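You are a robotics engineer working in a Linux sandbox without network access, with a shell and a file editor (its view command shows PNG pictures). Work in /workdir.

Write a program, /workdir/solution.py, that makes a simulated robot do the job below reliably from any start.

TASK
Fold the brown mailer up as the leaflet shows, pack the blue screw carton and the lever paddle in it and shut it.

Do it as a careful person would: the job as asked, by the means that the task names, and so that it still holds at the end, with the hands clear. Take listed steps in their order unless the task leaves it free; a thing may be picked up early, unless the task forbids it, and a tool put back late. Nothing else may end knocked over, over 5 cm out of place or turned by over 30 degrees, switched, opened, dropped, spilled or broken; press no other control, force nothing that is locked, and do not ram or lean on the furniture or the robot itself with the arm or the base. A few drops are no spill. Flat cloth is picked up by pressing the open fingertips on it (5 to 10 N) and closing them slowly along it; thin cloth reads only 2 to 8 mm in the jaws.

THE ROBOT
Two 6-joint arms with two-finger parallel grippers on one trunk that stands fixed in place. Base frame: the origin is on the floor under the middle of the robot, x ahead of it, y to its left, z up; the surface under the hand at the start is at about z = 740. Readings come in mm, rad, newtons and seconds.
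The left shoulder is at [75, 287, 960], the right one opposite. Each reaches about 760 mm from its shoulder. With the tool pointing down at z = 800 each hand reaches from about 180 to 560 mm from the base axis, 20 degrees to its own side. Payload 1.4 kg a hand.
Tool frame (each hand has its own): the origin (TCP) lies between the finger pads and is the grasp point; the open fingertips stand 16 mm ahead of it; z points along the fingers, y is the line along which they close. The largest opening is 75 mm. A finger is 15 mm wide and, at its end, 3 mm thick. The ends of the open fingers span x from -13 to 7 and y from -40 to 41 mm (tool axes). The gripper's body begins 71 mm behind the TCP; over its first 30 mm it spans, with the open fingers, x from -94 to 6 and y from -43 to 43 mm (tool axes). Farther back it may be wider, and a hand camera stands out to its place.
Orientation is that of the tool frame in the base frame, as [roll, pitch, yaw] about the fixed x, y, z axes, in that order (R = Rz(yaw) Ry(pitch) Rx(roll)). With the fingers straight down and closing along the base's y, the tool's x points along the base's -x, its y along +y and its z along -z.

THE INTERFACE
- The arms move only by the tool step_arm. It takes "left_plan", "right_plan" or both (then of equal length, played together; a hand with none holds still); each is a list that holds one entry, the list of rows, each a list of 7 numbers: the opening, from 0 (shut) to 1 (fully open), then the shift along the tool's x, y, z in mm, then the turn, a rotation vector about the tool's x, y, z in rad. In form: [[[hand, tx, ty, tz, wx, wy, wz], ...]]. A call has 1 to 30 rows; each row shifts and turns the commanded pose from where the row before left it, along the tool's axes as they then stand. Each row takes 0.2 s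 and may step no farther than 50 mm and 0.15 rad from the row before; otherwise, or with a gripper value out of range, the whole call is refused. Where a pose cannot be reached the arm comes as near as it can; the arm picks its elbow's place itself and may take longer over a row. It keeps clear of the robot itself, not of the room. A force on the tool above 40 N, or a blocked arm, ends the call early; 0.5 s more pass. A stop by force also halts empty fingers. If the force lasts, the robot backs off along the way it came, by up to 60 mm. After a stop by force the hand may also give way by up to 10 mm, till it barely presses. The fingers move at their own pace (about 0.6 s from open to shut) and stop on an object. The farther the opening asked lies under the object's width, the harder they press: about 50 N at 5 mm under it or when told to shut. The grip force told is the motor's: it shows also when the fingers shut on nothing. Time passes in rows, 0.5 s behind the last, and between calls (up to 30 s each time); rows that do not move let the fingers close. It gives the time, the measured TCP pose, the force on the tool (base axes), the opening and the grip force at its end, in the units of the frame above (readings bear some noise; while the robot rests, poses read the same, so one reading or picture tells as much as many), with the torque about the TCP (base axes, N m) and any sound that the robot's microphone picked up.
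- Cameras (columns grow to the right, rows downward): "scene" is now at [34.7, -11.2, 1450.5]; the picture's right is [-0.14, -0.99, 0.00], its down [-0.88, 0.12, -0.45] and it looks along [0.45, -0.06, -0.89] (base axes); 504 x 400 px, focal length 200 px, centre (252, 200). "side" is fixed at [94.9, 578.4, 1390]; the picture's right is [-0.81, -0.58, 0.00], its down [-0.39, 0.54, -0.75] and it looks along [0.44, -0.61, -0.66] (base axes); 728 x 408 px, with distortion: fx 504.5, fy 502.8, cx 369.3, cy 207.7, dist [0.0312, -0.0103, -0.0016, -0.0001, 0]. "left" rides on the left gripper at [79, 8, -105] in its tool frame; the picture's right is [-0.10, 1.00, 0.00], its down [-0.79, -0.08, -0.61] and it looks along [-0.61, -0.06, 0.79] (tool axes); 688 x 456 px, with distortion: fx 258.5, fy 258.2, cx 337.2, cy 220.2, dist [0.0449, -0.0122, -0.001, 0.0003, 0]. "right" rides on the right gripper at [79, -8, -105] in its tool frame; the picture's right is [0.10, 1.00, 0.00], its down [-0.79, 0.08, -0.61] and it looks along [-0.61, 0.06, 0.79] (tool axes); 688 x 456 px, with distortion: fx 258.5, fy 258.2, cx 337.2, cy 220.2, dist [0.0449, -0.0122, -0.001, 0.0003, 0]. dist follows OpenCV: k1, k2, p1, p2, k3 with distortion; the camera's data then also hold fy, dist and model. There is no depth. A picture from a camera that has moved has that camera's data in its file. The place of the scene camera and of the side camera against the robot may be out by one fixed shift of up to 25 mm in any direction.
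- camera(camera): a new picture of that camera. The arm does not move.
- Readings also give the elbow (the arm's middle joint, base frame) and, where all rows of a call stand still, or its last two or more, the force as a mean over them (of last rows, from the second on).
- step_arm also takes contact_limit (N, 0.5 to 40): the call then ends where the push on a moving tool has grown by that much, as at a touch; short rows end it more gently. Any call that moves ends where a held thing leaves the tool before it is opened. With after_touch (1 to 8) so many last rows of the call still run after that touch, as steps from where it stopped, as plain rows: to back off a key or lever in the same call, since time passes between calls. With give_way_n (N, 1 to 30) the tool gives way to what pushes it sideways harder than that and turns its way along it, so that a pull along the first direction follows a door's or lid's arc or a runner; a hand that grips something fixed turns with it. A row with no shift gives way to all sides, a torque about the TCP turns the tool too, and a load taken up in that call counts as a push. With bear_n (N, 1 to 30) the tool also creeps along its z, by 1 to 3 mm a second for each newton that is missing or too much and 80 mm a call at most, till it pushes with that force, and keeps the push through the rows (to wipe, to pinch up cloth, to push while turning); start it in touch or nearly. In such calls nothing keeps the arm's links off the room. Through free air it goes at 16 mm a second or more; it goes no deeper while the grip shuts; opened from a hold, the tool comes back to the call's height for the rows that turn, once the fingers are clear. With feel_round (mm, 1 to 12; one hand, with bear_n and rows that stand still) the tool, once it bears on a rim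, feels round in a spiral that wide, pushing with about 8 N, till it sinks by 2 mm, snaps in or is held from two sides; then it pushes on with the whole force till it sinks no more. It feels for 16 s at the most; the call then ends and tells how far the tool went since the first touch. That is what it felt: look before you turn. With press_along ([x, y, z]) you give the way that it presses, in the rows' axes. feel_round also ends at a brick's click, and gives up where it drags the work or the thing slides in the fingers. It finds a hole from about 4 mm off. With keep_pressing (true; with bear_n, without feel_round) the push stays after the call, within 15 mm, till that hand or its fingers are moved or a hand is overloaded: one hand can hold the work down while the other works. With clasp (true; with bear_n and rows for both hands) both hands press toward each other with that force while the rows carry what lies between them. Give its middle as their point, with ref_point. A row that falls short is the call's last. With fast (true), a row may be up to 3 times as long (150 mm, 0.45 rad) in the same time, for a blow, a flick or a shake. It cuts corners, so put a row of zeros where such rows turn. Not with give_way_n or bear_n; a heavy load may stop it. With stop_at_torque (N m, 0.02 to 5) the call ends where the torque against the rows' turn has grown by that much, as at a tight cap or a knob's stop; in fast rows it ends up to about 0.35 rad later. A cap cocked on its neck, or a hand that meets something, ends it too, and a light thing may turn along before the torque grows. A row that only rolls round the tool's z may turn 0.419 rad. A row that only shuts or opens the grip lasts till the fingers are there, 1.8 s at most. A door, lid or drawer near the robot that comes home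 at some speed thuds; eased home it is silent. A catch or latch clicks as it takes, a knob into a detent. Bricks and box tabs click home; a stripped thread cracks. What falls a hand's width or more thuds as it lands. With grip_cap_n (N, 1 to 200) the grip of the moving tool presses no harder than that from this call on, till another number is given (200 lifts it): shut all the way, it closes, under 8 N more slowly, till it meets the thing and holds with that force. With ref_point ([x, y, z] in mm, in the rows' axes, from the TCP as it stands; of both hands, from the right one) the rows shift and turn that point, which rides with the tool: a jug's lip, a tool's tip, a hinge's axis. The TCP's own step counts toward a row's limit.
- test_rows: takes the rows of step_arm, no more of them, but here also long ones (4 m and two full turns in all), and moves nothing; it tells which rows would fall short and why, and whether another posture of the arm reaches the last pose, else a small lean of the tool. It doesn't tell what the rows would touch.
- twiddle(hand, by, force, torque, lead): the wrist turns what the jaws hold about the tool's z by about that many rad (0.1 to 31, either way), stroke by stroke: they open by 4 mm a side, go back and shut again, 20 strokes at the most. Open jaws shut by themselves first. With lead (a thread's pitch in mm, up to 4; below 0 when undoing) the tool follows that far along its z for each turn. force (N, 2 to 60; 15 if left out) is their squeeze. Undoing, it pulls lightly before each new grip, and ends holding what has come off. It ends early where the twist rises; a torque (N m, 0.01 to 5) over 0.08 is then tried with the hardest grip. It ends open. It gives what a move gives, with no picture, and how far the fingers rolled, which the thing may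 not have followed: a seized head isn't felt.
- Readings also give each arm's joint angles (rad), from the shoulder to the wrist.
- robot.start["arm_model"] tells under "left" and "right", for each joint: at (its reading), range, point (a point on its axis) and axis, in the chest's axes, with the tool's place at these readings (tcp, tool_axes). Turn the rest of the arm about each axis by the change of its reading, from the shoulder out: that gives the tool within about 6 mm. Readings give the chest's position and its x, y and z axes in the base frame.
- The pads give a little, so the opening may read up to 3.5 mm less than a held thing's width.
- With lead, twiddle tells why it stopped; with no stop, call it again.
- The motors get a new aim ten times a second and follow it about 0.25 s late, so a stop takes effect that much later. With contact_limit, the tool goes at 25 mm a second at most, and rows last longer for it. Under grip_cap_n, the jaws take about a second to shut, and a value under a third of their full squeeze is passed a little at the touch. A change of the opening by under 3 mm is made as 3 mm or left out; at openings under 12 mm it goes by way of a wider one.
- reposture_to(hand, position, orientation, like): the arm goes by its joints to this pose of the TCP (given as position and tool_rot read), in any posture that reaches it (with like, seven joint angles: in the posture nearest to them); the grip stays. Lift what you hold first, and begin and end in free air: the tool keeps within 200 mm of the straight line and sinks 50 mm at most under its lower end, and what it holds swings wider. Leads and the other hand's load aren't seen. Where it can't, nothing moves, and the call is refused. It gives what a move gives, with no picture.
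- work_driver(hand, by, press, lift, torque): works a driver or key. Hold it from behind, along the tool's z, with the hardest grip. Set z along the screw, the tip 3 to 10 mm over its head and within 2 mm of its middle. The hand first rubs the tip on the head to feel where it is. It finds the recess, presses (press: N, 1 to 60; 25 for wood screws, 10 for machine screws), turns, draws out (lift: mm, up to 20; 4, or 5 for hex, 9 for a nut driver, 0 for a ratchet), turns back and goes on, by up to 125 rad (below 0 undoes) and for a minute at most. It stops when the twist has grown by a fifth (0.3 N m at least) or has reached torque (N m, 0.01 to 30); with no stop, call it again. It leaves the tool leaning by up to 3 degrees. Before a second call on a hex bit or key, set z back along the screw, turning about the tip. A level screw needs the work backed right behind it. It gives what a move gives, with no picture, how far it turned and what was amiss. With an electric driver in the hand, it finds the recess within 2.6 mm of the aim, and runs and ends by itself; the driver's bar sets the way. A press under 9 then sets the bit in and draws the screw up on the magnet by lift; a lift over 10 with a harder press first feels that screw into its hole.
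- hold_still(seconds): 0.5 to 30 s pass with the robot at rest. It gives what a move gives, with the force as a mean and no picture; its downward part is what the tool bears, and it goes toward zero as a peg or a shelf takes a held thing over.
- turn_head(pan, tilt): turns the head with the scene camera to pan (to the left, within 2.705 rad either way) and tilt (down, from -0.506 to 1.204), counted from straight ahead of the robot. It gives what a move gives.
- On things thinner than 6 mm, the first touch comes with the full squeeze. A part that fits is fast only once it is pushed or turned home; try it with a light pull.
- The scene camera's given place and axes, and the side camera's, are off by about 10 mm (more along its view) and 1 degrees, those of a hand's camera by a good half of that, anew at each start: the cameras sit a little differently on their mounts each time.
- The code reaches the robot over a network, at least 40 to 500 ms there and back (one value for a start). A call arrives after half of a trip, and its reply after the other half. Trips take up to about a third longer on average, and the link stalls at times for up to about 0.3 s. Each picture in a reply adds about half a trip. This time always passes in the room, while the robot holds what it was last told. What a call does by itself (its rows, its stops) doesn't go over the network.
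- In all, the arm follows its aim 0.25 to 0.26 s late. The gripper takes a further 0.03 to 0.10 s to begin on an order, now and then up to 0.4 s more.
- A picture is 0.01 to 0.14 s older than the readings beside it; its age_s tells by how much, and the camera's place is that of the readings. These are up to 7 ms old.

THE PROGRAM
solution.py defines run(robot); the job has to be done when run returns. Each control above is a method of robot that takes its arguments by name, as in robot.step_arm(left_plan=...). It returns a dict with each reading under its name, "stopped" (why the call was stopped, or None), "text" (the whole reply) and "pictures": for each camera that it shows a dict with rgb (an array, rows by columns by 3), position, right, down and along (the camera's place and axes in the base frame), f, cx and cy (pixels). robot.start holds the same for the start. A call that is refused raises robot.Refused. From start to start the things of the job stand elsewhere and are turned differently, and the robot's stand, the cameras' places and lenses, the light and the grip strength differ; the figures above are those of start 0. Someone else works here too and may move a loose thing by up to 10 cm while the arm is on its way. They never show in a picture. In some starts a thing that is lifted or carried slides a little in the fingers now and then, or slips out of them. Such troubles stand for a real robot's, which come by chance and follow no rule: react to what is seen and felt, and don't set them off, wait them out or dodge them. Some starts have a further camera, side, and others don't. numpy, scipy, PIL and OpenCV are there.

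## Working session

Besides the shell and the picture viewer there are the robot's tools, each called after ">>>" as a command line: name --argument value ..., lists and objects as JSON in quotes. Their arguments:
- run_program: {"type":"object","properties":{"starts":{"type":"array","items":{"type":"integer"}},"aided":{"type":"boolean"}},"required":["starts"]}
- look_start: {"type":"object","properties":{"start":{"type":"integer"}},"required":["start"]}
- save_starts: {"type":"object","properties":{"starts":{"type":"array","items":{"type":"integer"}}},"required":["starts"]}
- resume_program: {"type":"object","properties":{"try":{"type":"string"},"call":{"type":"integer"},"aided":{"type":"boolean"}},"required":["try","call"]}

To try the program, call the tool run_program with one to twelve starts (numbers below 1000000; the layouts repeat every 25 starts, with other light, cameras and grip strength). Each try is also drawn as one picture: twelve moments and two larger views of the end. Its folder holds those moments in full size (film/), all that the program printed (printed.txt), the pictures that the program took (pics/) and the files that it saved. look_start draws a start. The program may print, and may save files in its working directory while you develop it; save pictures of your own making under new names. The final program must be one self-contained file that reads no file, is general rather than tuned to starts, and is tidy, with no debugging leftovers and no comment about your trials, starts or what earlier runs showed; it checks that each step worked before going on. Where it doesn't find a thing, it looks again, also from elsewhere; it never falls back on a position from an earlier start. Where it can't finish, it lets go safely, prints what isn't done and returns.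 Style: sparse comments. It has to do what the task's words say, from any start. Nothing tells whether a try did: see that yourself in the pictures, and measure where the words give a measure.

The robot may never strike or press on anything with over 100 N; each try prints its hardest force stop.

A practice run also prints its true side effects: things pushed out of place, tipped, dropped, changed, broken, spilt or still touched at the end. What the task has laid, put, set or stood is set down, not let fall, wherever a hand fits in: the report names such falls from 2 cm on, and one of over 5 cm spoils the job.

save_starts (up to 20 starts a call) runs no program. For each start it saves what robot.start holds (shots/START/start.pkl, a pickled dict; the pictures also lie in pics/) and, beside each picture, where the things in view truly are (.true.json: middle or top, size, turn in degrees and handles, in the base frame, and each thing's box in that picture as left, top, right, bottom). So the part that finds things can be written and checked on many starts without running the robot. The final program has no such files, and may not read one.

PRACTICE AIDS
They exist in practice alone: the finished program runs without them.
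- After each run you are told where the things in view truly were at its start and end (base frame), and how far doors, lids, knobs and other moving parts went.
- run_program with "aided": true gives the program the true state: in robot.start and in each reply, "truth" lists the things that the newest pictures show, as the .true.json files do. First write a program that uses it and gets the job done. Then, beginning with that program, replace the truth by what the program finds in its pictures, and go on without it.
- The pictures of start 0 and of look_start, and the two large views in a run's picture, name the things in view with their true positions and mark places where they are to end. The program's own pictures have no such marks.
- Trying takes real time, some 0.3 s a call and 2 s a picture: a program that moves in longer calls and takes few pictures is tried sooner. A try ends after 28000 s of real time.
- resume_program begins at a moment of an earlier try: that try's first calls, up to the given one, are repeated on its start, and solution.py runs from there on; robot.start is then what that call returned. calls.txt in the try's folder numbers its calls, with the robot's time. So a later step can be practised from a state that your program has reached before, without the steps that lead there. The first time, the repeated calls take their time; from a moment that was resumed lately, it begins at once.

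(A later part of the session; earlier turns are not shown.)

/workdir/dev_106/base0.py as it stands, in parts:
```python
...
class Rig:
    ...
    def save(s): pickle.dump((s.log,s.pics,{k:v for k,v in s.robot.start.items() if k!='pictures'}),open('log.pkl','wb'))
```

```bash
cd /workdir; ls runs/106_start60/pics/*.png | tail -45 | xargs -n1 basename | tr '\n' ' '; python - <<'E'
from PIL import Image, ImageDraw
import glob,os
fs=sorted(glob.glob('runs/106_start60/pics/*.png'))[-42:]
fs=[f for f in fs if 'scene' not in f or True]
sel=[f for f in fs if 'scene' not in f]+[f for f in fs if 'scene' in f][::5]
sel=sorted(sel)[:16]
W,H=458,304
im=Image.new('RGB',(W*4,H*4))
for i,f in enumerate(sel):
    p=Image.open(f).resize((W,H)); d=ImageDraw.Draw(p); d.text((4,4),os.path.basename(f),fill=(255,0,0))
    im.paste(p,((i%4)*W,(i//4)*H))
im.save('v/m.jpg',quality=85)
E
```

```text
241_scene.png 249_scene.png 258_scene.png 275_scene.png 284_scene.png 299_scene.png 309_scene.png 316_scene.png 340_scene.png 348_scene.png 350_scene.png 364_scene.png 389_scene.png 390_scene.png 391_scene.png 393_scene.png 395_left.png 402_scene.png 409_scene.png 410_scene.png 411_scene.png 412_scene.png 414_scene.png 416_right.png 427_scene.png 428_scene.png 429_scene.png 431_scene.png 433_left.png 440_scene.png 441_scene.png 442_scene.png 444_scene.png 446_left.png 453_scene.png 454_scene.png 455_scene.png 457_scene.png 459_left.png 466_scene.png 467_scene.png 468_scene.png 470_scene.png 472_left.png 479_scene.png 
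```

View /workdir/v/m.jpg

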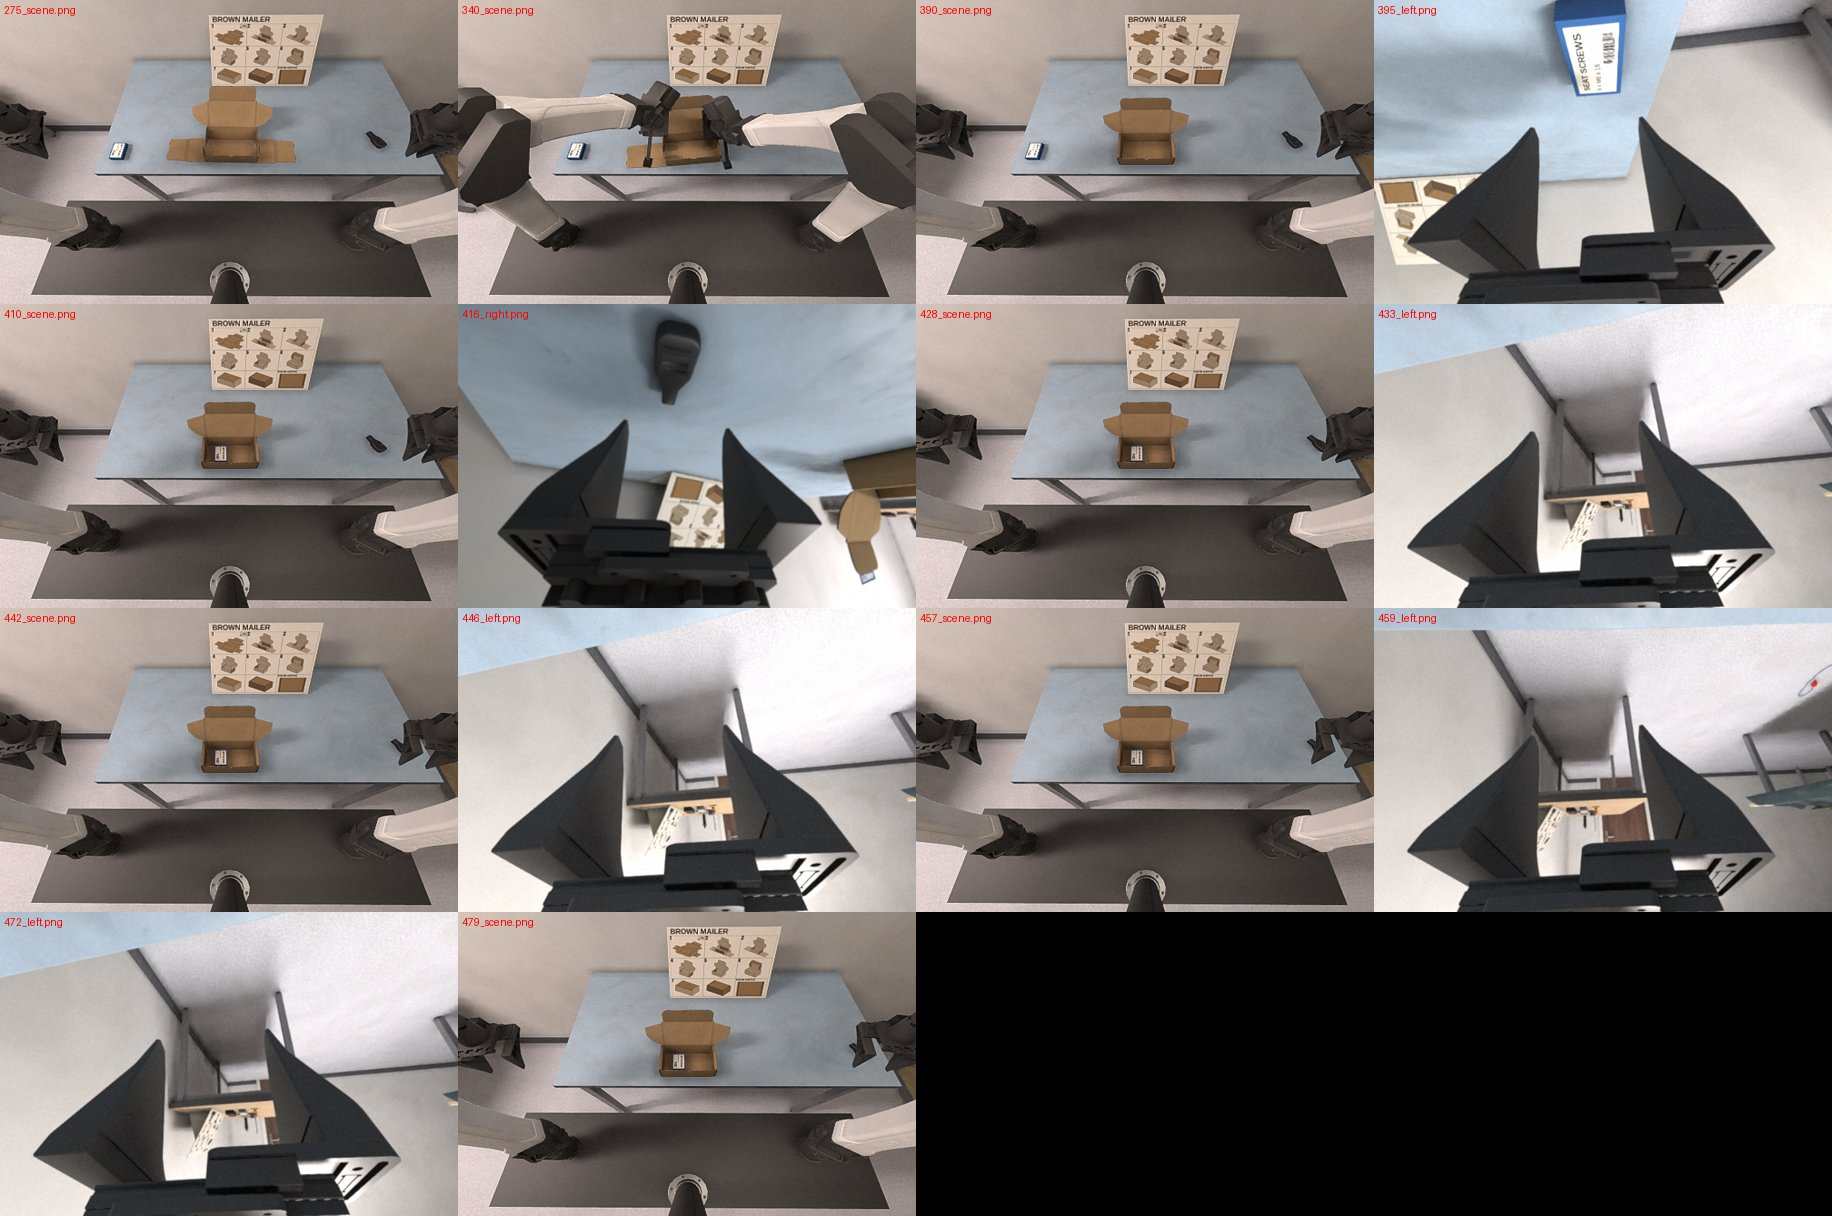

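```bash
cd /workdir; cat dev/p2_see.py
```

```text
# ---------------------------------------------------------------- the mailer's panels
# The mailer's frame: origin under the middle of its floor, x to its right, y toward the lid.

HALF_DEPTH = 56.5


def mirrored(half):
    return half + [(-x, y) for x, y in half[::-1]]


def panel_table():
    """For each panel: its parent, a point on its crease, the way it points when flat, its outline."""
    panels = {
        "floor": (None, (0, 0), 0, mirrored([(93.2, -56.5), (93.2, 56.5)])),
        "front": ("floor", (0, -56.5), -90, mirrored([(3, -111.5), (8, -115), (10, -121.4), (90, -121.4), (90, -56.5)])),
        "back": ("floor", (0, 56.5), 90, mirrored([(90, 56.5), (90, 121.4)])),
        "lid": ("back", (0, 121.4), 90, mirrored([(82.3, 121.4), (82.3, 231.1)])),
        "tuck": ("lid", (0, 231.1), 90, mirrored([(77, 231.1), (77, 270), (71.5, 283.5), (58, 289.5)])),
    }
    ear = [(90, 59.5), (141, 59.5), (141, 104), (120, 117.5), (90, 118.5)]
    wing = [(82.3, 124), (100, 129.5), (110, 137), (125, 153), (138, 170), (138, 204), (82.3, 223)]
    inner = [(165.2, 54), (227.5, 51), (227.5, 41), (230.3, 39), (230.3, 21), (227.5, 19)]
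    for s in (1, -1):
        for name, parent, (x, y), shape in (
                ("front ear", "front", (90, -89), [(x, -y) for x, y in ear]), ("back ear", "back", (90, 89), ear),
                ("wing", "lid", (82.3, 187), wing),
                ("outer", "floor", (93.2, 0), [(93.2, -58), (158.4, -58), (158.4, 58), (93.2, 58)]),
                ("rim", ("outer", s), (158.4, 0), [(158.4, -54.4), (165.2, -54.3), (165.2, 54.3), (158.4, 54.4)]),
                ("inner", ("rim", s), (165.2, 0), inner + [(x, -y) for x, y in inner[::-1]])):
            panels[name, s] = (parent, (s * x, y), 90 - 90 * s, [(s * x, y) for x, y in shape])
    return panels


PANELS = panel_table()


def crease(name):
    """A crease's frame on the flat blank: x points along the flap, z up, the origin in mid card."""
    _, (x, y), way, _ = PANELS[name]
    return pose([x, y, CARD / 2], about(UP, way))


CREASES = {name: (crease(name), inv(crease(name))) for name in PANELS}


def folded(angles):
    """Where each panel is, in the mailer's frame, for these crease angles."""
    places = {None: np.eye(4)}
    for name, (parent, *_) in PANELS.items():
        c, s = np.cos(np.radians(angles.get(name, 0))), np.sin(np.radians(angles.get(name, 0)))
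        there, back = CREASES[name]
        places[name] = places[parent] @ there @ np.array([[c, 0, -s, 0], [0, 1, 0, 0], [s, 0, c, 0], [0, 0, 0, 1]]) @ back
    del places[None]
    return places


def lineage(name):
    return [name, *lineage(PANELS[name][0])] if name else []


def edge_samples():
    """Points in mid card along all outlines: their panel, place and direction."""
    rows = []
    for k, shape in enumerate(OUTLINES):
        for a, b in zip(shape, np.roll(shape, -1, 0)):
            count = int(np.linalg.norm(b - a) / 5)
            rows += [(k, a + (b - a) * (i + 0.5) / count, unit(b - a)) for i in range(count)]
    return map(np.array, zip(*rows))


def flat_map():
    """Which panel lies at each half millimetre of the flat blank."""
    labels = np.full((1200, 1200), 255, np.uint8)
    for k, shape in enumerate(OUTLINES):
        cv2.fillPoly(labels, [np.round((shape[:, :2] + 300) * 32).astype(np.int32)], k, shift=4)
    return labels


NAMES = list(PANELS)
OUTLINES = [np.array([(x, y, CARD / 2) for x, y in PANELS[name][3]]) for name in NAMES]
OWNER, EDGE_POINTS, EDGE_WAYS = edge_samples()
FLAT_MAP = flat_map()


def placed(box, angles):
    return box @ np.array(list(folded(angles).values()))


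def first_hit(places, eye, rays):
    """How many of its own lengths each ray goes before it meets card."""
    depth = np.full(len(rays), np.inf)
    for k, T in enumerate(places):
        origin, way = apply(inv(T), eye), rays @ T[:3, :3]
        for z in (0, CARD):
            s = (z - origin[2]) / np.where(np.abs(way[:, 2]) < 1e-6, 1e-6, way[:, 2])
            x, y = np.clip((origin[:2] + s[:, None] * way[:, :2] + 300) * 2 + 0.5, 0, 1199).astype(int).T
            depth = np.where((s > 0) & (FLAT_MAP[y, x] == k), np.minimum(depth, s), depth)
    return depth


def silhouette(places, eye):
    """The mailer's outline as seen from eye: points, their outward directions and their panels."""
    R, owner = np.tile(places[OWNER, :3, :3], (2, 1, 1)), np.tile(OWNER, 2)
    points = np.einsum("nij,nj->ni", R, np.tile(EDGE_POINTS, (2, 1))) + places[owner, :3, 3]
    out = unit(np.cross(points - eye, np.einsum("nij,nj->ni", R, np.r_[EDGE_WAYS, -EDGE_WAYS])))
    points += R[:, :, 2] * np.sign((R[:, :, 2] * out).sum(1, keepdims=True)) * CARD / 2
    for step in (0.9, 6):
        free = np.isinf(first_hit(places, eye, points + step * out - eye))
        points, out, owner = points[free], out[free], owner[free]
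    return points, out, owner


# ---------------------------------------------------------------- finding things

def find_edges(picture, camera, points, out, reach):
    """How many mm further out the step from card to background lies; where none shows, nan."""
    uv = picture.project(points, camera)
    across = picture.project(points + out, camera) - uv
    scale = np.linalg.norm(across, axis=1) + 1e-6
    span = np.clip(np.ceil(reach * np.median(scale)), 2, 40)
    steps = np.arange(-span - 3, span + 3.1, 0.5)
    light, red, tone = (picture.sample(c, uv[:, None] + unit(across)[:, None] * steps[:, None]) for c in picture.channels())
    drop = np.nan_to_num(red[:, 4:-8] - red[:, 8:-4])
    fits = (tone[:, :-12] > -0.22) & (tone[:, 12:] < -0.36) & (light[:, 12:] > 0.72 * light[:, :-12])
    score = np.where(fits, drop, 0)
    rows, best = np.arange(len(uv)), np.clip(score.argmax(1), 1, score.shape[1] - 2)
    a, b, c = (drop[rows, best + k] for k in (-1, 0, 1))
    offset = steps[6:-6][best] + 0.5 * np.clip(0.5 * (a - c) / np.minimum(a - 2 * b + c, -1e-3), -1, 1)
    good = (score[rows, best] > 6) & ((points - camera[:3, 3]) @ camera[:3, 2] > 30)
    return np.where(good, offset / scale, np.nan), scale


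Fit = namedtuple("Fit", "box angles cameras covariance share")


def fit_mailer(pictures, box, angles, loose, shift, wobble, reaches=(20, 12, 8, 5, 4, 4)):
    """Fits the mailer's outline to the pictures.

    loose, shift and wobble tell how far some creases (degrees), the mailer (mm) and each camera (mm) may be off.
    """
    count = 3 + len(loose)
    spread = np.r_[shift, shift, shift / 2, list(loose.values()), np.kron(wobble, [1, 1, 1, 3, 3, 3])] + 1e-3
    moves = np.array([[crease in lineage(name) for crease in loose] for name in NAMES], float)
    x = np.zeros(len(spread))

    def state():
        return (box @ pose([x[0], x[1], 0], about(UP, x[2])), {**angles, **{n: angles.get(n, 0) + d for n, d in zip(loose, x[3:])}},
                [p.place @ nudge(d) for p, d in zip(pictures, x[count:].reshape(-1, 6))])

    for reach in reaches:
        B, bent, cameras = state()
        places = placed(B, bent)
        hinges = [places[NAMES.index(name)] @ CREASES[name][0] for name in loose]
        rows, offsets, noise = [], [], []
        for i, (picture, camera) in enumerate(zip(pictures, cameras)):
            points, out, owner = silhouette(places, camera[:3, 3])
            offset, scale = find_edges(picture, camera, points, out, reach)
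            J = np.zeros((len(points), len(x)))
            J[:, :2] = out @ box[:3, :2]
            J[:, 2] = np.radians(np.cross(points - B[:3, 3], out)[:, 2])
            for k, H in enumerate(hinges):
                J[:, 3 + k] = np.radians(np.cross(points - H[:3, 3], out) @ -H[:3, 1]) * moves[owner, k]
            J[:, count + 6 * i:][:, :6] = -np.c_[out @ camera[:3, :3], np.cross(points - camera[:3, 3], out) @ camera[:3, :3] / 1000]
            rows.append(J), offsets.append(offset), noise.append(np.hypot(0.5, 0.25 / scale))
        found = np.isfinite(np.concatenate(offsets))
        J, offset, noise = (np.concatenate(v)[found] for v in (rows, offsets, noise))
        step = np.zeros(len(x))
        for slack in (1, 0.5, 0.25, 0.25):
            weight = 0.25 / (noise ** 2 + (reach / 16) ** 2) / (1 + ((offset - J @ step) / (noise + reach * slack)) ** 2) ** 2
            covariance = np.linalg.inv(J.T @ (J * weight[:, None]) + np.diag(spread ** -2.0))
            step = covariance @ (J.T @ (weight * offset) - x / spread ** 2)
        x += step
    return Fit(*state(), covariance, (np.abs(offset - J @ step) < 2.5 * noise).sum() / len(found))


def overlap(pictures, box, angles):
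    """How much card, less how much table, the mailer would cover in the pictures (cm²)."""
    corners = [apply(T, shape) for T, shape in zip(placed(box, angles), OUTLINES)]
    ends, total = np.cumsum([len(c) for c in corners])[:-1], 0
    for picture in pictures:
        kinds, zoom = picture.kinds()
        mask = np.zeros(kinds.shape, np.uint8)
        pixels = np.clip((picture.project(np.concatenate(corners)) + 0.5) * zoom - 0.5, -2000, 2000)
        for shape in np.split(np.round(pixels * 16).astype(np.int32), ends):
            cv2.fillPoly(mask, [shape], 1, shift=4)
        total += kinds[mask > 0].sum() * (np.linalg.norm(picture.place[:3, 3] - box[:3, 3]) / picture.focal[0] / zoom) ** 2 / 100
    return total


def scan_mailer(pictures, box, angles, loose, shift):
    """A coarse search, one number at a time, for where the mailer's shape covers the most card."""
    spread = np.array([shift, shift, shift / 2, *loose.values()], float)

    def state(x):
        return box @ pose([x[0], x[1], 0], about(UP, x[2])), {**angles, **{n: angles.get(n, 0) + d for n, d in zip(loose, x[3:])}}

    x = np.zeros(len(spread))
    for width in (3, 2, 1):
        for k in np.argsort(-spread, kind="stable")[:(spread >= 4).sum()]:
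            tries = [x + d * spread[k] * np.eye(len(x))[k] for d in np.linspace(-width, width, 15)]
            x = max(tries, key=lambda t: overlap(pictures, *state(t)) - ((t / spread) ** 2).sum())
    return state(x)


class TopView:
    """A picture laid out on a level plane; what it does not show, or what the gripper may hide, is nan."""

    def __init__(self, picture, z, x, y, size):
        self.size = size
        X, Y = np.meshgrid(np.arange(*x, size), np.arange(*y, size), indexing="ij")
        self.points = np.stack([X, Y, np.full(X.shape, z)], -1)
        uv = picture.project(self.points)
        if picture.arm:
            uv[uv[..., 1] > picture.project(TIP, picture.arm.mount)[1] + 10] = -1
        self.light, _, self.tone = (picture.sample(c, uv) for c in picture.channels())

    def spread(self, image, operation, mm):
        return cv2.morphologyEx(np.nan_to_num(image).astype(np.float32), operation, np.ones((2 * int(mm / self.size) + 1,) * 2, np.uint8))

    def search(self, inside, shapes, border, smear=(0, 0)):
        """The best place and turn for a flat shape on the map inside, with a score up to 1."""
        half = int((max(np.linalg.norm(shape[:, :2], axis=1).max() for shape in shapes) + border + np.hypot(*smear)) / self.size) + 1
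        likeness = np.pad(np.where(np.isnan(self.tone), 0, 2.0 * inside - 1), half).astype(np.float32)
        best = (-np.inf, None)
        for yaw in range(0, 360, 4):
            mask = np.zeros((2 * half + 1,) * 2, np.uint8)
            for shape in shapes:
                for t in (-1, 0, 1):
                    corners = (shape[:, :2] @ about(UP, yaw)[:2, :2].T + t * np.array(smear)) / self.size + half
                    cv2.fillPoly(mask, [np.round(corners[:, ::-1] * 16).astype(np.int32)], 1, shift=4)
            ring = self.spread(mask, cv2.MORPH_DILATE, border) - mask
            match = cv2.matchTemplate(likeness, (0.6 * mask / mask.sum() - 0.4 * ring / ring.sum()).astype(np.float32), cv2.TM_CCORR)
            i, j = np.unravel_index(match.argmax(), match.shape)
            if match[i, j] > best[0]:
                best = (match[i, j], flat(*self.points[i, j, :2], yaw))
        return best


def search_blank(picture):
    view = TopView(picture, TABLE, (50, 1000), (-750, 750), 6)
    score, place = view.search(view.tone > -0.25, OUTLINES, 18)
    return place if score > 0.6 else None


def table_edges(picture):
    """How far ahead the table begins, and how far it reaches to the left (1) and right (-1)."""
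    view = TopView(picture, TABLE, (140, 600), (-700, 700), 3)
    bare = view.spread((view.tone < -0.55) & (view.light > 60), cv2.MORPH_OPEN, 9)
    share, across = bare.mean(1), view.points[0, bare.sum(0) > 15, 1]
    return view.points[np.argmax(share > 0.4 * share.max()), 0, 0], {1: across.max(), -1: -across.min()}


def blue_and_white(view):
    grey = ~((view.tone < -0.56) | (view.tone > -0.25))
    floor = view.spread(view.spread(grey, cv2.MORPH_OPEN, 28), cv2.MORPH_DILATE, 3) > 0
    label = grey & ~floor & (view.light > 60) & (view.spread(view.tone < -0.84, cv2.MORPH_DILATE, 75) > 0)
    return view.spread((view.tone < -0.76) | label, cv2.MORPH_CLOSE, 4)


def dark(view):
    return (view.light < 0.65 * view.spread(view.light, cv2.MORPH_CLOSE, 30)) & (view.tone > -0.85) & (view.tone < -0.15)


# hold: where along it the jaws take it; squeeze: their force; slot: its place across the box.
Item = namedtuple("Item", "name width height outline looks hold squeeze slot")
CARTON = Item("screw carton", 46, 21, np.array(mirrored([(37.5, -23), (37.5, 23)])), blue_and_white, 0, 12, -30)
PADDLE = Item("lever paddle", 37, 17, np.array(mirrored([(7, -42), (8, -17), (18, 4), (18, 35), (12, 42)]))[:, ::-1], dark, 12, 20, 35)


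def search_item(picture, item, x, y):
    """Where the item lies within these bounds, or None."""
    view = TopView(picture, TABLE + item.height / 2, x, y, 3 if x[1] - x[0] > 300 else 1.5)
    ray = view.points.mean((0, 1)) - picture.place[:3, 3]
    score, place = view.search(item.looks(view), [item.outline], 9, ray[:2] / ray[2] * item.height * 0.4)
    note('search', item.name, round(score * 100), place[:2, 3], yaw_of(place))
    return place if score > 0.55 else None


def fingertip_pixels(pictures):
    """Where the two open fingertips are in a hand camera: they stay dark whatever lies behind."""
    bright = np.percentile([cv2.GaussianBlur(p.rgb.max(2).astype(np.float32), (0, 0), 0.6) for p in pictures], 60, axis=0)
    found = []
    for side in (-1, 1):
        u, v = pictures[0].project([5, side * 39.3, 14.8], pictures[0].arm.mount).astype(int)
        window = bright[v - 45:v + 60, u - 45:u + 45]
        level = (np.percentile(window[-25:], 15) + np.median(window[:25])) / 2
        _, labels = cv2.connectedComponents((window < level).astype(np.uint8))
        rows, columns = np.nonzero(labels == np.bincount(labels[-1], labels[-1] > 0).argmax())
        end = rows < rows.min() + 5
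        if rows.min() == 0 or end.sum() > 60:
            return None
        found.append([u - 45 + columns[end].mean(), v - 45 + rows[end].mean()])
    return np.array(found)


def calibrate(arms, views, tips, blanks):
    """Fits both arms' errors and the blank's places to hand pictures of the blank.

    A view is (picture, the camera's place in the blank's frame, its weight, index into blanks).
    """
    size = len(Arm.PRIOR)
    floor = np.diag(np.array([0.6, 0.6, 0.6, 3, 3, 3]) ** 2)
    weights = [np.linalg.cholesky(np.linalg.inv(np.linalg.inv(info) + floor)).T for _, _, info, _ in views]

    def split(x):
        moved = [B @ pose([a, b, 0], about(UP, c / 3)) for B, (a, b, c) in zip(blanks, x[2 * size:].reshape(-1, 3))]
        return {arm: x[i * size:(i + 1) * size] for i, arm in enumerate(arms)}, moved

    def errors(x):
        cals, moved = split(x)
        out = []
        for (picture, place, _, index), weight in zip(views, weights):
            D = inv(moved[index] @ place) @ picture.arm.camera(picture.q, picture.lag, cals[picture.arm])
            out.append(weight @ np.r_[D[:3, 3], 1000 * turn_of(D[:3, :3])])
        for arm, cal in cals.items():
            picture = next(view[0] for view in views if view[0].arm is arm)
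            seen = picture.project([[5, -39.3, 14.8], [5, 39.3, 14.8]], arm.mount @ nudge(cal[12:18]))
            out += [(seen - tips[arm]).ravel() / 0.5, (cal - Arm.PRIOR) / Arm.SPREAD]
        return np.concatenate(out)

    fit = least_squares(errors, np.r_[arms[0].cal, arms[1].cal, np.zeros(3 * len(blanks))], loss="soft_l1", f_scale=2.0, max_nfev=15)
    cals, moved = split(fit.x)
    for arm in arms:
        arm.cal = cals[arm]
    return moved, np.sqrt((fit.fun[:6 * len(views)].reshape(-1, 6) ** 2).mean(1))
```

```bash
cd /workdir; cat dev/p1_core.py
```

```text
"""Folds the roll-end mailer, packs the screw carton and the lever paddle, and shuts the lid."""
import re
from collections import namedtuple
from contextlib import suppress

import cv2
import numpy as np
from scipy.optimize import least_squares
from scipy.spatial.transform import Rotation

TABLE = 740.0
CARD = 3.0
JOINTS = [0, 1, 3, 4, 5, 6]
STIFFNESS = np.array([80, 80, 80, 10, 10, 10.0])
TIP = np.array([1.5, 0, 16.0])
BENT_ELBOW = 0.9  # with a straighter elbow the joints' friction reads as a large force
PLATFORM = (170, 890)  # how far ahead and how high the robot's platform stands
UP = np.array([0, 0, 1.0])


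class Failed(Exception):
    pass


class Stopped(Failed):
    """A hand pressed too hard, or fell short of its aim."""

    def __init__(self, why, rows_left):
        super().__init__(why)
        self.short, self.cramped, self.rows_left = "reach" in why, "body" in why, rows_left


# ---------------------------------------------------------------- geometry

def turn(v):
    return Rotation.from_rotvec(v).as_matrix()


def turn_of(R):
    return Rotation.from_matrix(R).as_rotvec()


def about(axis, degrees):
    return turn(np.radians(degrees) * np.asarray(axis, float))


def pose(p=(0, 0, 0), R=None):
    T = np.eye(4)
    T[:3, 3] = p
    if R is not None:
        T[:3, :3] = R
    return T


def inv(T):
    return pose(-T[:3, :3].T @ T[:3, 3], T[:3, :3].T)


def apply(T, P):
    return np.asarray(P, float) @ T[:3, :3].T + T[:3, 3]


def nudge(x):
    return pose(x[:3], turn(np.asarray(x[3:6]) / 1000))


def flat(x, y, yaw):
    return pose([x, y, TABLE], about(UP, yaw))


def yaw_of(T):
    return np.degrees(np.arctan2(T[1, 0], T[0, 0]))


def wrap(degrees):
    return (degrees + 180) % 360 - 180


def facing(heading=0, pitch=0, roll=0):
    """Fingers down, camera looking along heading; pitch swings them that way, roll to its left."""
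    return about(UP, heading) @ about([1, 0, 0], roll) @ about([0, -1, 0], pitch) @ np.diag([-1.0, 1, -1])


def raised(T, dz):
    return pose(T[:3, 3] + dz * UP, T[:3, :3])


def between(A, B, t):
    R = A[:3, :3] @ turn(turn_of(A[:3, :3].T @ B[:3, :3]) * t)
    return pose(A[:3, 3] + (B[:3, 3] - A[:3, 3]) * t, R)


def gap(A, B):
    return np.linalg.norm(A[:3, 3] - B[:3, 3]), np.linalg.norm(turn_of(A[:3, :3].T @ B[:3, :3]))


def moved(A, B):
    distance, angle = gap(A, B)
    return distance + 120 * angle


def unit(v):
    v = np.asarray(v, float)
    return v / (np.linalg.norm(v, axis=-1, keepdims=True) + 1e-9)


# ---------------------------------------------------------------- arms

class Arm:
    """One arm: its kinematics, its calibration and its joint friction."""

    press = 0
    SPREAD = np.array([10, 10, 8, 15, 15, 15, 20, 30, 30, 45, 35, 25, 5, 5, 8, 12, 12, 12, 2, 1.5, 1.5])
    PRIOR = np.r_[np.zeros(18), 4, 1.5, 1.5]

    def __init__(self, name, start):
        self.name, self.side = name, 1 if name == "left" else -1
        model = start["arm_model"][name]
        chest = pose(start["chest position"], np.array(start["chest axes"]).T)
        self.zero = np.array(model["at"])[JOINTS]
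        self.range = np.array(model["range"])[JOINTS]
        self.points = apply(chest, np.array(model["point"])[JOINTS])
        self.axes = unit(np.array(model["axis"])[JOINTS] @ chest[:3, :3].T)
        self.home = chest @ pose(model["tcp"], Rotation.from_matrix(np.array(model["tool_axes"]).T).as_matrix())
        self.mount = inv(self.home) @ Picture(start["pictures"][name]).place
        self.cal = self.PRIOR.copy()
        self.q, self.aim = self.zero.copy(), self.zero.copy()
        self.sent = self.home.copy()
        self.drag = {1: np.array([6, 21, 12, 19, 19, 15.0]) / 1000, -1: np.array([-6, -26, -19, -19, -19, -15.0]) / 1000}
        self.grip, self.press = 1.0, 0
        self.opening = 75.0
        self.goal = self.tip()

    def chain(self, q):
        T, axes, points = np.eye(4), [], []
        for R, p, a in zip(turn(self.axes * (q - self.zero)[:, None]), self.points, self.axes):
            axes.append(T[:3, :3] @ a)
            points.append(T[:3, :3] @ p + T[:3, 3])
            T = T @ pose(p - R @ p, R)
        return T @ self.home, np.array(axes), np.array(points)

    def jacobian(self, q, point=(0, 0, 0)):
        T, axes, points = self.chain(q)
        T = T @ pose(point)
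        return T, np.vstack([np.cross(axes, T[:3, 3] - points).T, axes.T])

    def footing(self, cal):
        centre = pose([400, 0, 800])
        return centre @ nudge(cal[:6]) @ inv(centre)

    def lag(self):
        return self.aim - self.q

    def links(self, q=None, lag=None, cal=None):
        """Joint angles of the links: the readings, less the gears' play, plus the offsets."""
        q, lag = self.q if q is None else q, self.lag() if lag is None else lag
        cal = self.cal if cal is None else cal
        return q + (cal[6:12] - np.r_[cal[18:21], 0, 0, 0] * np.tanh(lag / 0.005)) / 1000

    def tool(self, q=None, lag=None, cal=None):
        cal = self.cal if cal is None else cal
        return self.footing(cal) @ self.chain(self.links(q, lag, cal))[0]

    def tip(self):
        return self.tool() @ pose(TIP)

    def camera(self, q=None, lag=None, cal=None):
        cal = self.cal if cal is None else cal
        return self.tool(q, lag, cal) @ self.mount @ nudge(cal[12:18])

    def solve(self, T, q):
        """Link angles that put the fingertips at T, and how far they miss."""
        T = inv(self.footing(self.cal)) @ T
        limits = self.range + self.cal[6:12, None] / 1000 + [0.05, -0.05]
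        limits[2, 0] = BENT_ELBOW
        weight = np.array([1, 1, 1, 200, 200, 200.0])
        for _ in range(50):
            F, J = self.jacobian(q, TIP)
            error = np.r_[T[:3, 3] - F[:3, 3], turn_of(T[:3, :3] @ F[:3, :3].T)] * weight
            if np.linalg.norm(error) < 0.05:
                break
            J = J * weight[:, None]
            step = np.linalg.solve(J.T @ J + 25 * np.eye(6), J.T @ error)
            q = np.clip(q + step * min(1, 0.4 / np.abs(step).max()), limits[:, 0], limits[:, 1])
        return q, np.linalg.norm(error)

    def reaches(self, T, berth=0):
        """Whether the fingertips get to T with camera and wrist clear of the robot's own platform."""
        q, miss = self.solve(T, self.links())
        F, axes, points = self.chain(q)
        wrist = apply(F, [-44, 0, -166])
        parts = np.array([(F @ self.mount)[:3, 3], wrist, points[3], wrist + 68 * unit(axes[4] * (axes[4] @ (points[4] - wrist)))])
        return miss < 1 and np.all(np.linalg.norm(np.maximum(parts[:, ::2] - PLATFORM, 0), axis=1) - berth > (22, 36, 36, 36))

    def bearing(self, spot):
        d = np.asarray(spot)[:2] - self.points[0, :2]
        return np.degrees(np.arctan2(d[1], d[0]))

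    def leaning(self, spot, heading, lean=0, sway=0, room=0):
        """A pose with the fingers leant away from the shoulder, and further if the reach needs it."""
        out = about(UP, self.bearing(spot))
        for extra in range(0, 70, 3):
            T = pose(spot, out @ about([1, 0, 0], sway) @ about([0, -1, 0], lean + extra) @ out.T @ facing(heading))
            if self.reaches(T) and self.reaches(raised(T, room)):
                return T
        raise Failed(f"the {self.name} hand cannot reach {np.round(spot)}")

    def eased(self, T):
        """T, tipped away from the shoulder as far as the reach needs."""
        axis = about(UP, self.bearing(T[:3, 3])) @ [0, -1, 0]
        for extra in range(0, 70, 3):
            P = pose(T[:3, 3], about(axis, extra) @ T[:3, :3])
            if self.reaches(raised(P, 10)):
                return P
        raise Failed(f"the {self.name} hand cannot reach {np.round(T[:3, 3])}")

    def near(self, T):
        """The reachable pose that is nearest to T."""
        return self.footing(self.cal) @ self.chain(self.solve(T, self.links())[0])[0] @ pose(TIP)

    def above(self, T, height):
        return self.eased(raised(T, TABLE + height - T[2, 3]))

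    def load(self, q):
        T, J = self.jacobian(q, [-44, 0, -130])
        return np.array([1, 0.35 + 0.65 * abs(J[2, 1]) / 380, 1, 1, 1, 1])

    def strength(self, T, most=30):
        """How hard the soft joints can press down at T before the arm counts as blocked."""
        q = self.solve(T, self.links())[0]
        J = self.jacobian(q, TIP)[1]
        give = J[:3] @ (J[2] / 1000 / STIFFNESS)
        return min(most, 100 / np.linalg.norm(give))

    def aims(self, path, pushes):
        """Motor aims along a path of fingertip poses, leading each joint by its friction."""
        q = self.links()
        extreme, way, out = q.copy(), np.zeros(6), []
        slack = np.array([1.2, 1.5, 1.5, 3, 4, 6]) / 1000
        play = np.r_[self.cal[18:21], 0, 0, 0] / 1000
        for T, push in zip(path, pushes):
            q, miss = self.solve(T, q)
            if miss > 12:
                raise Failed(f"the {self.name} hand cannot reach {np.round(T[:3, 3])}")
            moved = q - extreme
            way = np.where(np.abs(moved) > slack, np.sign(moved), way)
            extreme = np.where(moved * way > 0, q, extreme)
            ahead, behind = self.drag[1] * self.load(q) + play, self.drag[-1] * self.load(q) - play
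            lead = np.where(way > 0, ahead, np.where(way < 0, behind, np.clip(self.lag(), 0.6 * behind, 0.6 * ahead)))
            lead += self.jacobian(q, TIP)[1][:len(push)].T @ push / 1000 / STIFFNESS
            out.append(np.clip(q - self.cal[6:12] / 1000 + lead, self.range[:, 0] + 0.004, self.range[:, 1] - 0.004))
        self.way = way
        return out

    def learn(self, before):
        """Updates the friction from a move through free air."""
        lag = self.lag() / self.load(self.q)
        for j in range(6):
            way = int(self.way[j])
            if way and (self.q[j] - before[j]) * way > 0.004 and 0.3 < lag[j] / self.drag[way][j] < 2.2:
                self.drag[way][j] += 0.3 * (lag[j] - self.drag[way][j])


class Rig:
    """Both arms and the cameras."""
    clicks = 0

    def __init__(self, robot):
        self.robot = robot
        self.left, self.right = Arm("left", robot.start), Arm("right", robot.start)
        self.arms = (self.left, self.right)
        self.clicks = 0

    def arm_at(self, side):
        return self.left if side > 0 else self.right

    def take(self, reply):
        for arm in self.arms:
            arm.q = np.array(reply[arm.name + "_joint angles"])[JOINTS]
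            arm.opening = reply[arm.name + "_opening"]
        self.clicks += str(reply.get("heard")).count("click")
        return reply

    def send(self, aims, grips=None, carrying=False, **options):
        """Plays motor aims, one per row, for one or both arms."""
        grips = grips or {}
        rows, last, origin = {arm: [] for arm in aims}, {arm: arm.sent for arm in aims}, []
        for i in range(max(map(len, aims.values()))):
            new = {arm: arm.chain(q[min(i, len(q) - 1)])[0] for arm, q in aims.items()}
            parts = 1 + max(int(max(d / 49, a / 0.147)) for d, a in (gap(last[arm], new[arm]) for arm in aims))
            for arm in aims:
                if arm in grips:
                    arm.grip = grips[arm][min(i, len(grips[arm]) - 1)]
                steps = [between(last[arm], new[arm], k / parts) for k in range(parts + 1)]
                for A, B in zip(steps, steps[1:]):
                    D = inv(A) @ B
                    rows[arm].append([float(v) for v in np.r_[arm.grip, D[:3, 3], turn_of(D[:3, :3])]])
            last, origin = new, origin + [i] * parts
        for k in range(0, len(origin), 30):
            reply = self.take(self.robot.step_arm(**{arm.name + "_plan": [r[k:k + 30]] for arm, r in rows.items()}, **options))
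            trouble = reply["stopped"] or next((f"{key}: {reply[key]}" for key in reply if "out of reach" in key), None)
            if not trouble:
                continue
            holders = [arm for arm in self.arms if arm.press and arm not in aims and reply["stopped"]]
            self.resync(self.arms if reply["stopped"] else [self.anchor(arm, reply) for arm in aims])
            for arm in holders:
                self.bear(arm, arm.press)
            row = re.search(r"rows? (\d+)", trouble)
            i = origin[min(k + int(row[1]) - 1 if row else k + 29, len(origin) - 1)]
            if "left the tool" in trouble and carrying:
                raise Failed("the hand has lost its load")
            if not ("left the tool" in trouble or any(arm.name in trouble for arm in holders)):
                raise Stopped(trouble, origin[-1] + 1 - i)
            aims, grips = ({arm: v[min(i, len(v) - 1):] for arm, v in d.items()} for d in (aims, grips))
            return self.send(aims, grips, carrying, **options)
        for arm, q in aims.items():
            arm.sent, arm.aim = last[arm], q[-1]

    def bear(self, arm, force):
        """Presses down where the fingertips stand, and keeps that up."""
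        arm.press = 0
        for share in (0.6, 1, 1):
            self.follow({arm: [arm.tip()]}, push={arm: -share * force * UP})
        arm.press = force

    def anchor(self, arm, reply):
        """Sets the arm's command to where the arm stands."""
        with suppress(self.robot.Refused):
            self.take(self.robot.reposture_to(hand=arm.name, position=reply[arm.name + "_position"],
                                              orientation=reply[arm.name + "_tool_rot"], like=reply[arm.name + "_joint angles"]))
        return arm

    def resync(self, arms):
        for arm in arms:
            arm.aim, arm.sent = arm.q.copy(), arm.chain(arm.q)[0]
            arm.goal = arm.tip()

    def follow(self, paths, push=None, grips=None, free=False, rest=1, chances=2, **options):
        """Takes the fingertips along paths (a pose per row), pushing with the given forces, or with less after an overload."""
        aims, before, forces = {}, {}, {}
        for arm, path in paths.items():
            force = (push or {}).get(arm, np.zeros(3))
            forces[arm] = np.broadcast_to(force, (len(path), np.shape(force)[-1]))
            aims[arm] = arm.aims(path, forces[arm])
            aims[arm] += aims[arm][-1:] * rest
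            before[arm] = arm.q
        try:
            self.send(aims, grips, **options)
        except Stopped as stop:
            if stop.short and not push:
                misses = {arm: [moved(arm.goal, T) for T in path] for arm, path in paths.items()}
                onward = {arm: path[min(np.argmin(misses[arm]) + 3, len(path) - 1):] for arm, path in paths.items()}
                if max(miss[-1] for miss in misses.values()) < 20:
                    return
                if chances:
                    grips = grips and {arm: v[-1:] for arm, v in grips.items()}
                    detour = {arm: [arm.near(pose([25, 0, 10]) @ arm.goal)] * (stop.cramped and arm.name in str(stop)) for arm in paths}
                    paths = {arm: self.line(arm.goal, detour[arm] + path, 40) for arm, path in onward.items()}
                    return self.follow(paths, None, grips, False, rest, chances - 1, **options)
            if not (chances and push and len(paths) == 1):
                raise
            i = min(len(aims[arm]) - stop.rows_left, len(path) - 1)
            ramp = self.line(arm.goal, [path[i]] * 3, 6)
            shares = np.clip(np.arange(len(ramp) + len(path) - i) - len(ramp) + 3, 0, 4)[:, None] / 5
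            rows = np.r_[[i] * len(ramp), i:len(path)]
            grips = grips and {arm: [grips[arm][min(k, len(grips[arm]) - 1)] for k in rows]}
            return self.follow({arm: ramp + path[i:]}, {arm: shares * forces[arm][rows]}, grips, False, rest, chances - 1, **options)
        for arm, path in paths.items():
            arm.goal = path[-1]
            if free:
                arm.learn(before[arm])

    def line(self, start, poses, step):
        path = []
        for B in poses:
            distance, angle = gap(start, B)
            count = max(1, int(np.ceil(max(distance / step, angle / min(0.13, step / 100)))))
            path += [between(start, B, (i + 1) / count) for i in range(count)]
            start = B
        return path

    def move(self, goals, step=40, free=True, exact=0, **options):
        """Straight lines through one or more poses for each arm; exact is a tolerance in mm."""
        paths = {arm: self.line(arm.goal, T if isinstance(T, list) else [T], step) for arm, T in goals.items()}
        self.follow(paths, free=free, **options)
        for _ in range(3 if exact else 0):
            off = {arm: [arm.goal] for arm in goals if gap(arm.tip(), arm.goal)[0] > exact}
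            if not off:
                break
            self.trim(off)

    def travel(self, goals, **options):
        """Goes by the joints, rising on the way where the fingertips would dip."""
        paths = {}
        for arm, poses in goals.items():
            paths[arm], start = [], arm.goal
            a = arm.solve(start, arm.links())[0]
            for end in poses if isinstance(poses, list) else [poses]:
                b = arm.solve(end, a)[0]
                distance, angle = gap(start, end)
                count = 1 + int(max(distance / 40, angle / 0.125))
                for t in np.arange(1, count) / count:
                    T = arm.footing(arm.cal) @ arm.chain(a + (b - a) * t)[0] @ pose(TIP)
                    lifted = raised(T, max(0, min(start[2, 3], end[2, 3]) - T[2, 3]))
                    paths[arm].append(lifted if arm.solve(lifted, a + (b - a) * t)[1] < 5 else T)
                paths[arm].append(end)
                a, start = b, end
        self.follow(paths, free=True, **options)

    def trim(self, arms):
        aims = {}
        for arm in arms:
            miss = arm.solve(arm.goal, arm.links())[0] - arm.links()
            fresh = arm.aims([arm.goal], np.zeros((1, 3)))[0]
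            onward = (miss * arm.lag() > 0) & (np.abs(arm.lag()) > 0.5 * np.abs(fresh - arm.q - miss))
            aims[arm] = [np.where(onward, arm.aim + miss, fresh)] * 2
        self.send(aims)

    def jaws(self, grips, **options):
        self.send({arm: [arm.aim] * 2 for arm in grips}, {arm: [g] for arm, g in grips.items()}, **options)

    def look(self, arm=None):
        name = arm.name if arm else "scene"
        picture = Picture(self.robot.camera(camera=name)["pictures"][name])
        if arm:
            T, J = arm.jacobian(arm.q)
            now = picture.place @ inv(arm.mount)
            arm.q = arm.q + np.linalg.solve(J, np.r_[now[:3, 3] - T[:3, 3], turn_of(now[:3, :3] @ T[:3, :3].T)])
            picture.arm, picture.q, picture.lag, picture.place = arm, arm.q.copy(), arm.lag(), arm.camera()
        return picture


# ---------------------------------------------------------------- pictures

class Picture:
    arm = cache = small = None

    def __init__(self, data):
        self.rgb = np.asarray(data["rgb"])
        self.focal = np.array([data["f"], data.get("fy", data["f"])])
        self.centre = np.array([data["cx"], data["cy"]])
        self.dist = np.array(data.get("dist", [0] * 5), float)
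        axes = Rotation.from_matrix(np.array([data["right"], data["down"], data["along"]]).T).as_matrix()
        self.place = pose(data["position"], axes)

    def project(self, P, place=None):
        T = self.place if place is None else place
        c = (np.asarray(P, float) - T[:3, 3]) @ T[:3, :3]
        x, y = (c[..., i] / np.maximum(c[..., 2], 1e-2) for i in (0, 1))
        k1, k2, p1, p2, _ = self.dist
        r = np.minimum(x * x + y * y, 3.2)
        k = 1 + k1 * r + k2 * r * r
        xy = np.stack([x * k + 2 * p1 * x * y + p2 * (r + 2 * x * x), y * k + p1 * (r + 2 * y * y) + 2 * p2 * x * y], -1)
        return self.centre + self.focal * xy

    def sample(self, image, uv, outside=np.nan):
        uv = np.clip(uv, -1e4, 1e4).astype(np.float32)
        return cv2.remap(image, uv[..., 0], uv[..., 1], cv2.INTER_LINEAR, borderValue=(outside,) * 3)

    def channels(self):
        """Brightness, red over blue, and that ratio relative to the card's, as told from the table's."""
        if self.cache is None:
            rgb = cv2.GaussianBlur(self.rgb.astype(np.float32), (0, 0), 0.7)
            light, red = rgb.mean(2) + 8, rgb[..., 0] - rgb[..., 2]
            warmth = np.where(light > 70, red / light, np.nan)
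            table = self.sample(warmth, self.project(np.mgrid[340:660:8, -560:560:8, TABLE:TABLE + 1].T[0]))
            table = table[table < 0.05]
            self.cache = light, red, red / light - 0.64 - (np.percentile(table, 35) if table.size > 50 else -0.2)
        return self.cache

    def kinds(self):
        """A small map of the picture, 1 on card and -1 on the table, and its scale."""
        if self.small is None:
            light, _, tone = self.channels()
            kinds = ((tone > -0.22) & (light > 30)) - 1.0 * ((tone < -0.55) & (light > 60))
            zoom = 0.5 if self.arm else 1
            self.small = cv2.resize(kinds, None, fx=zoom, fy=zoom, interpolation=cv2.INTER_AREA), zoom
        return self.small
```

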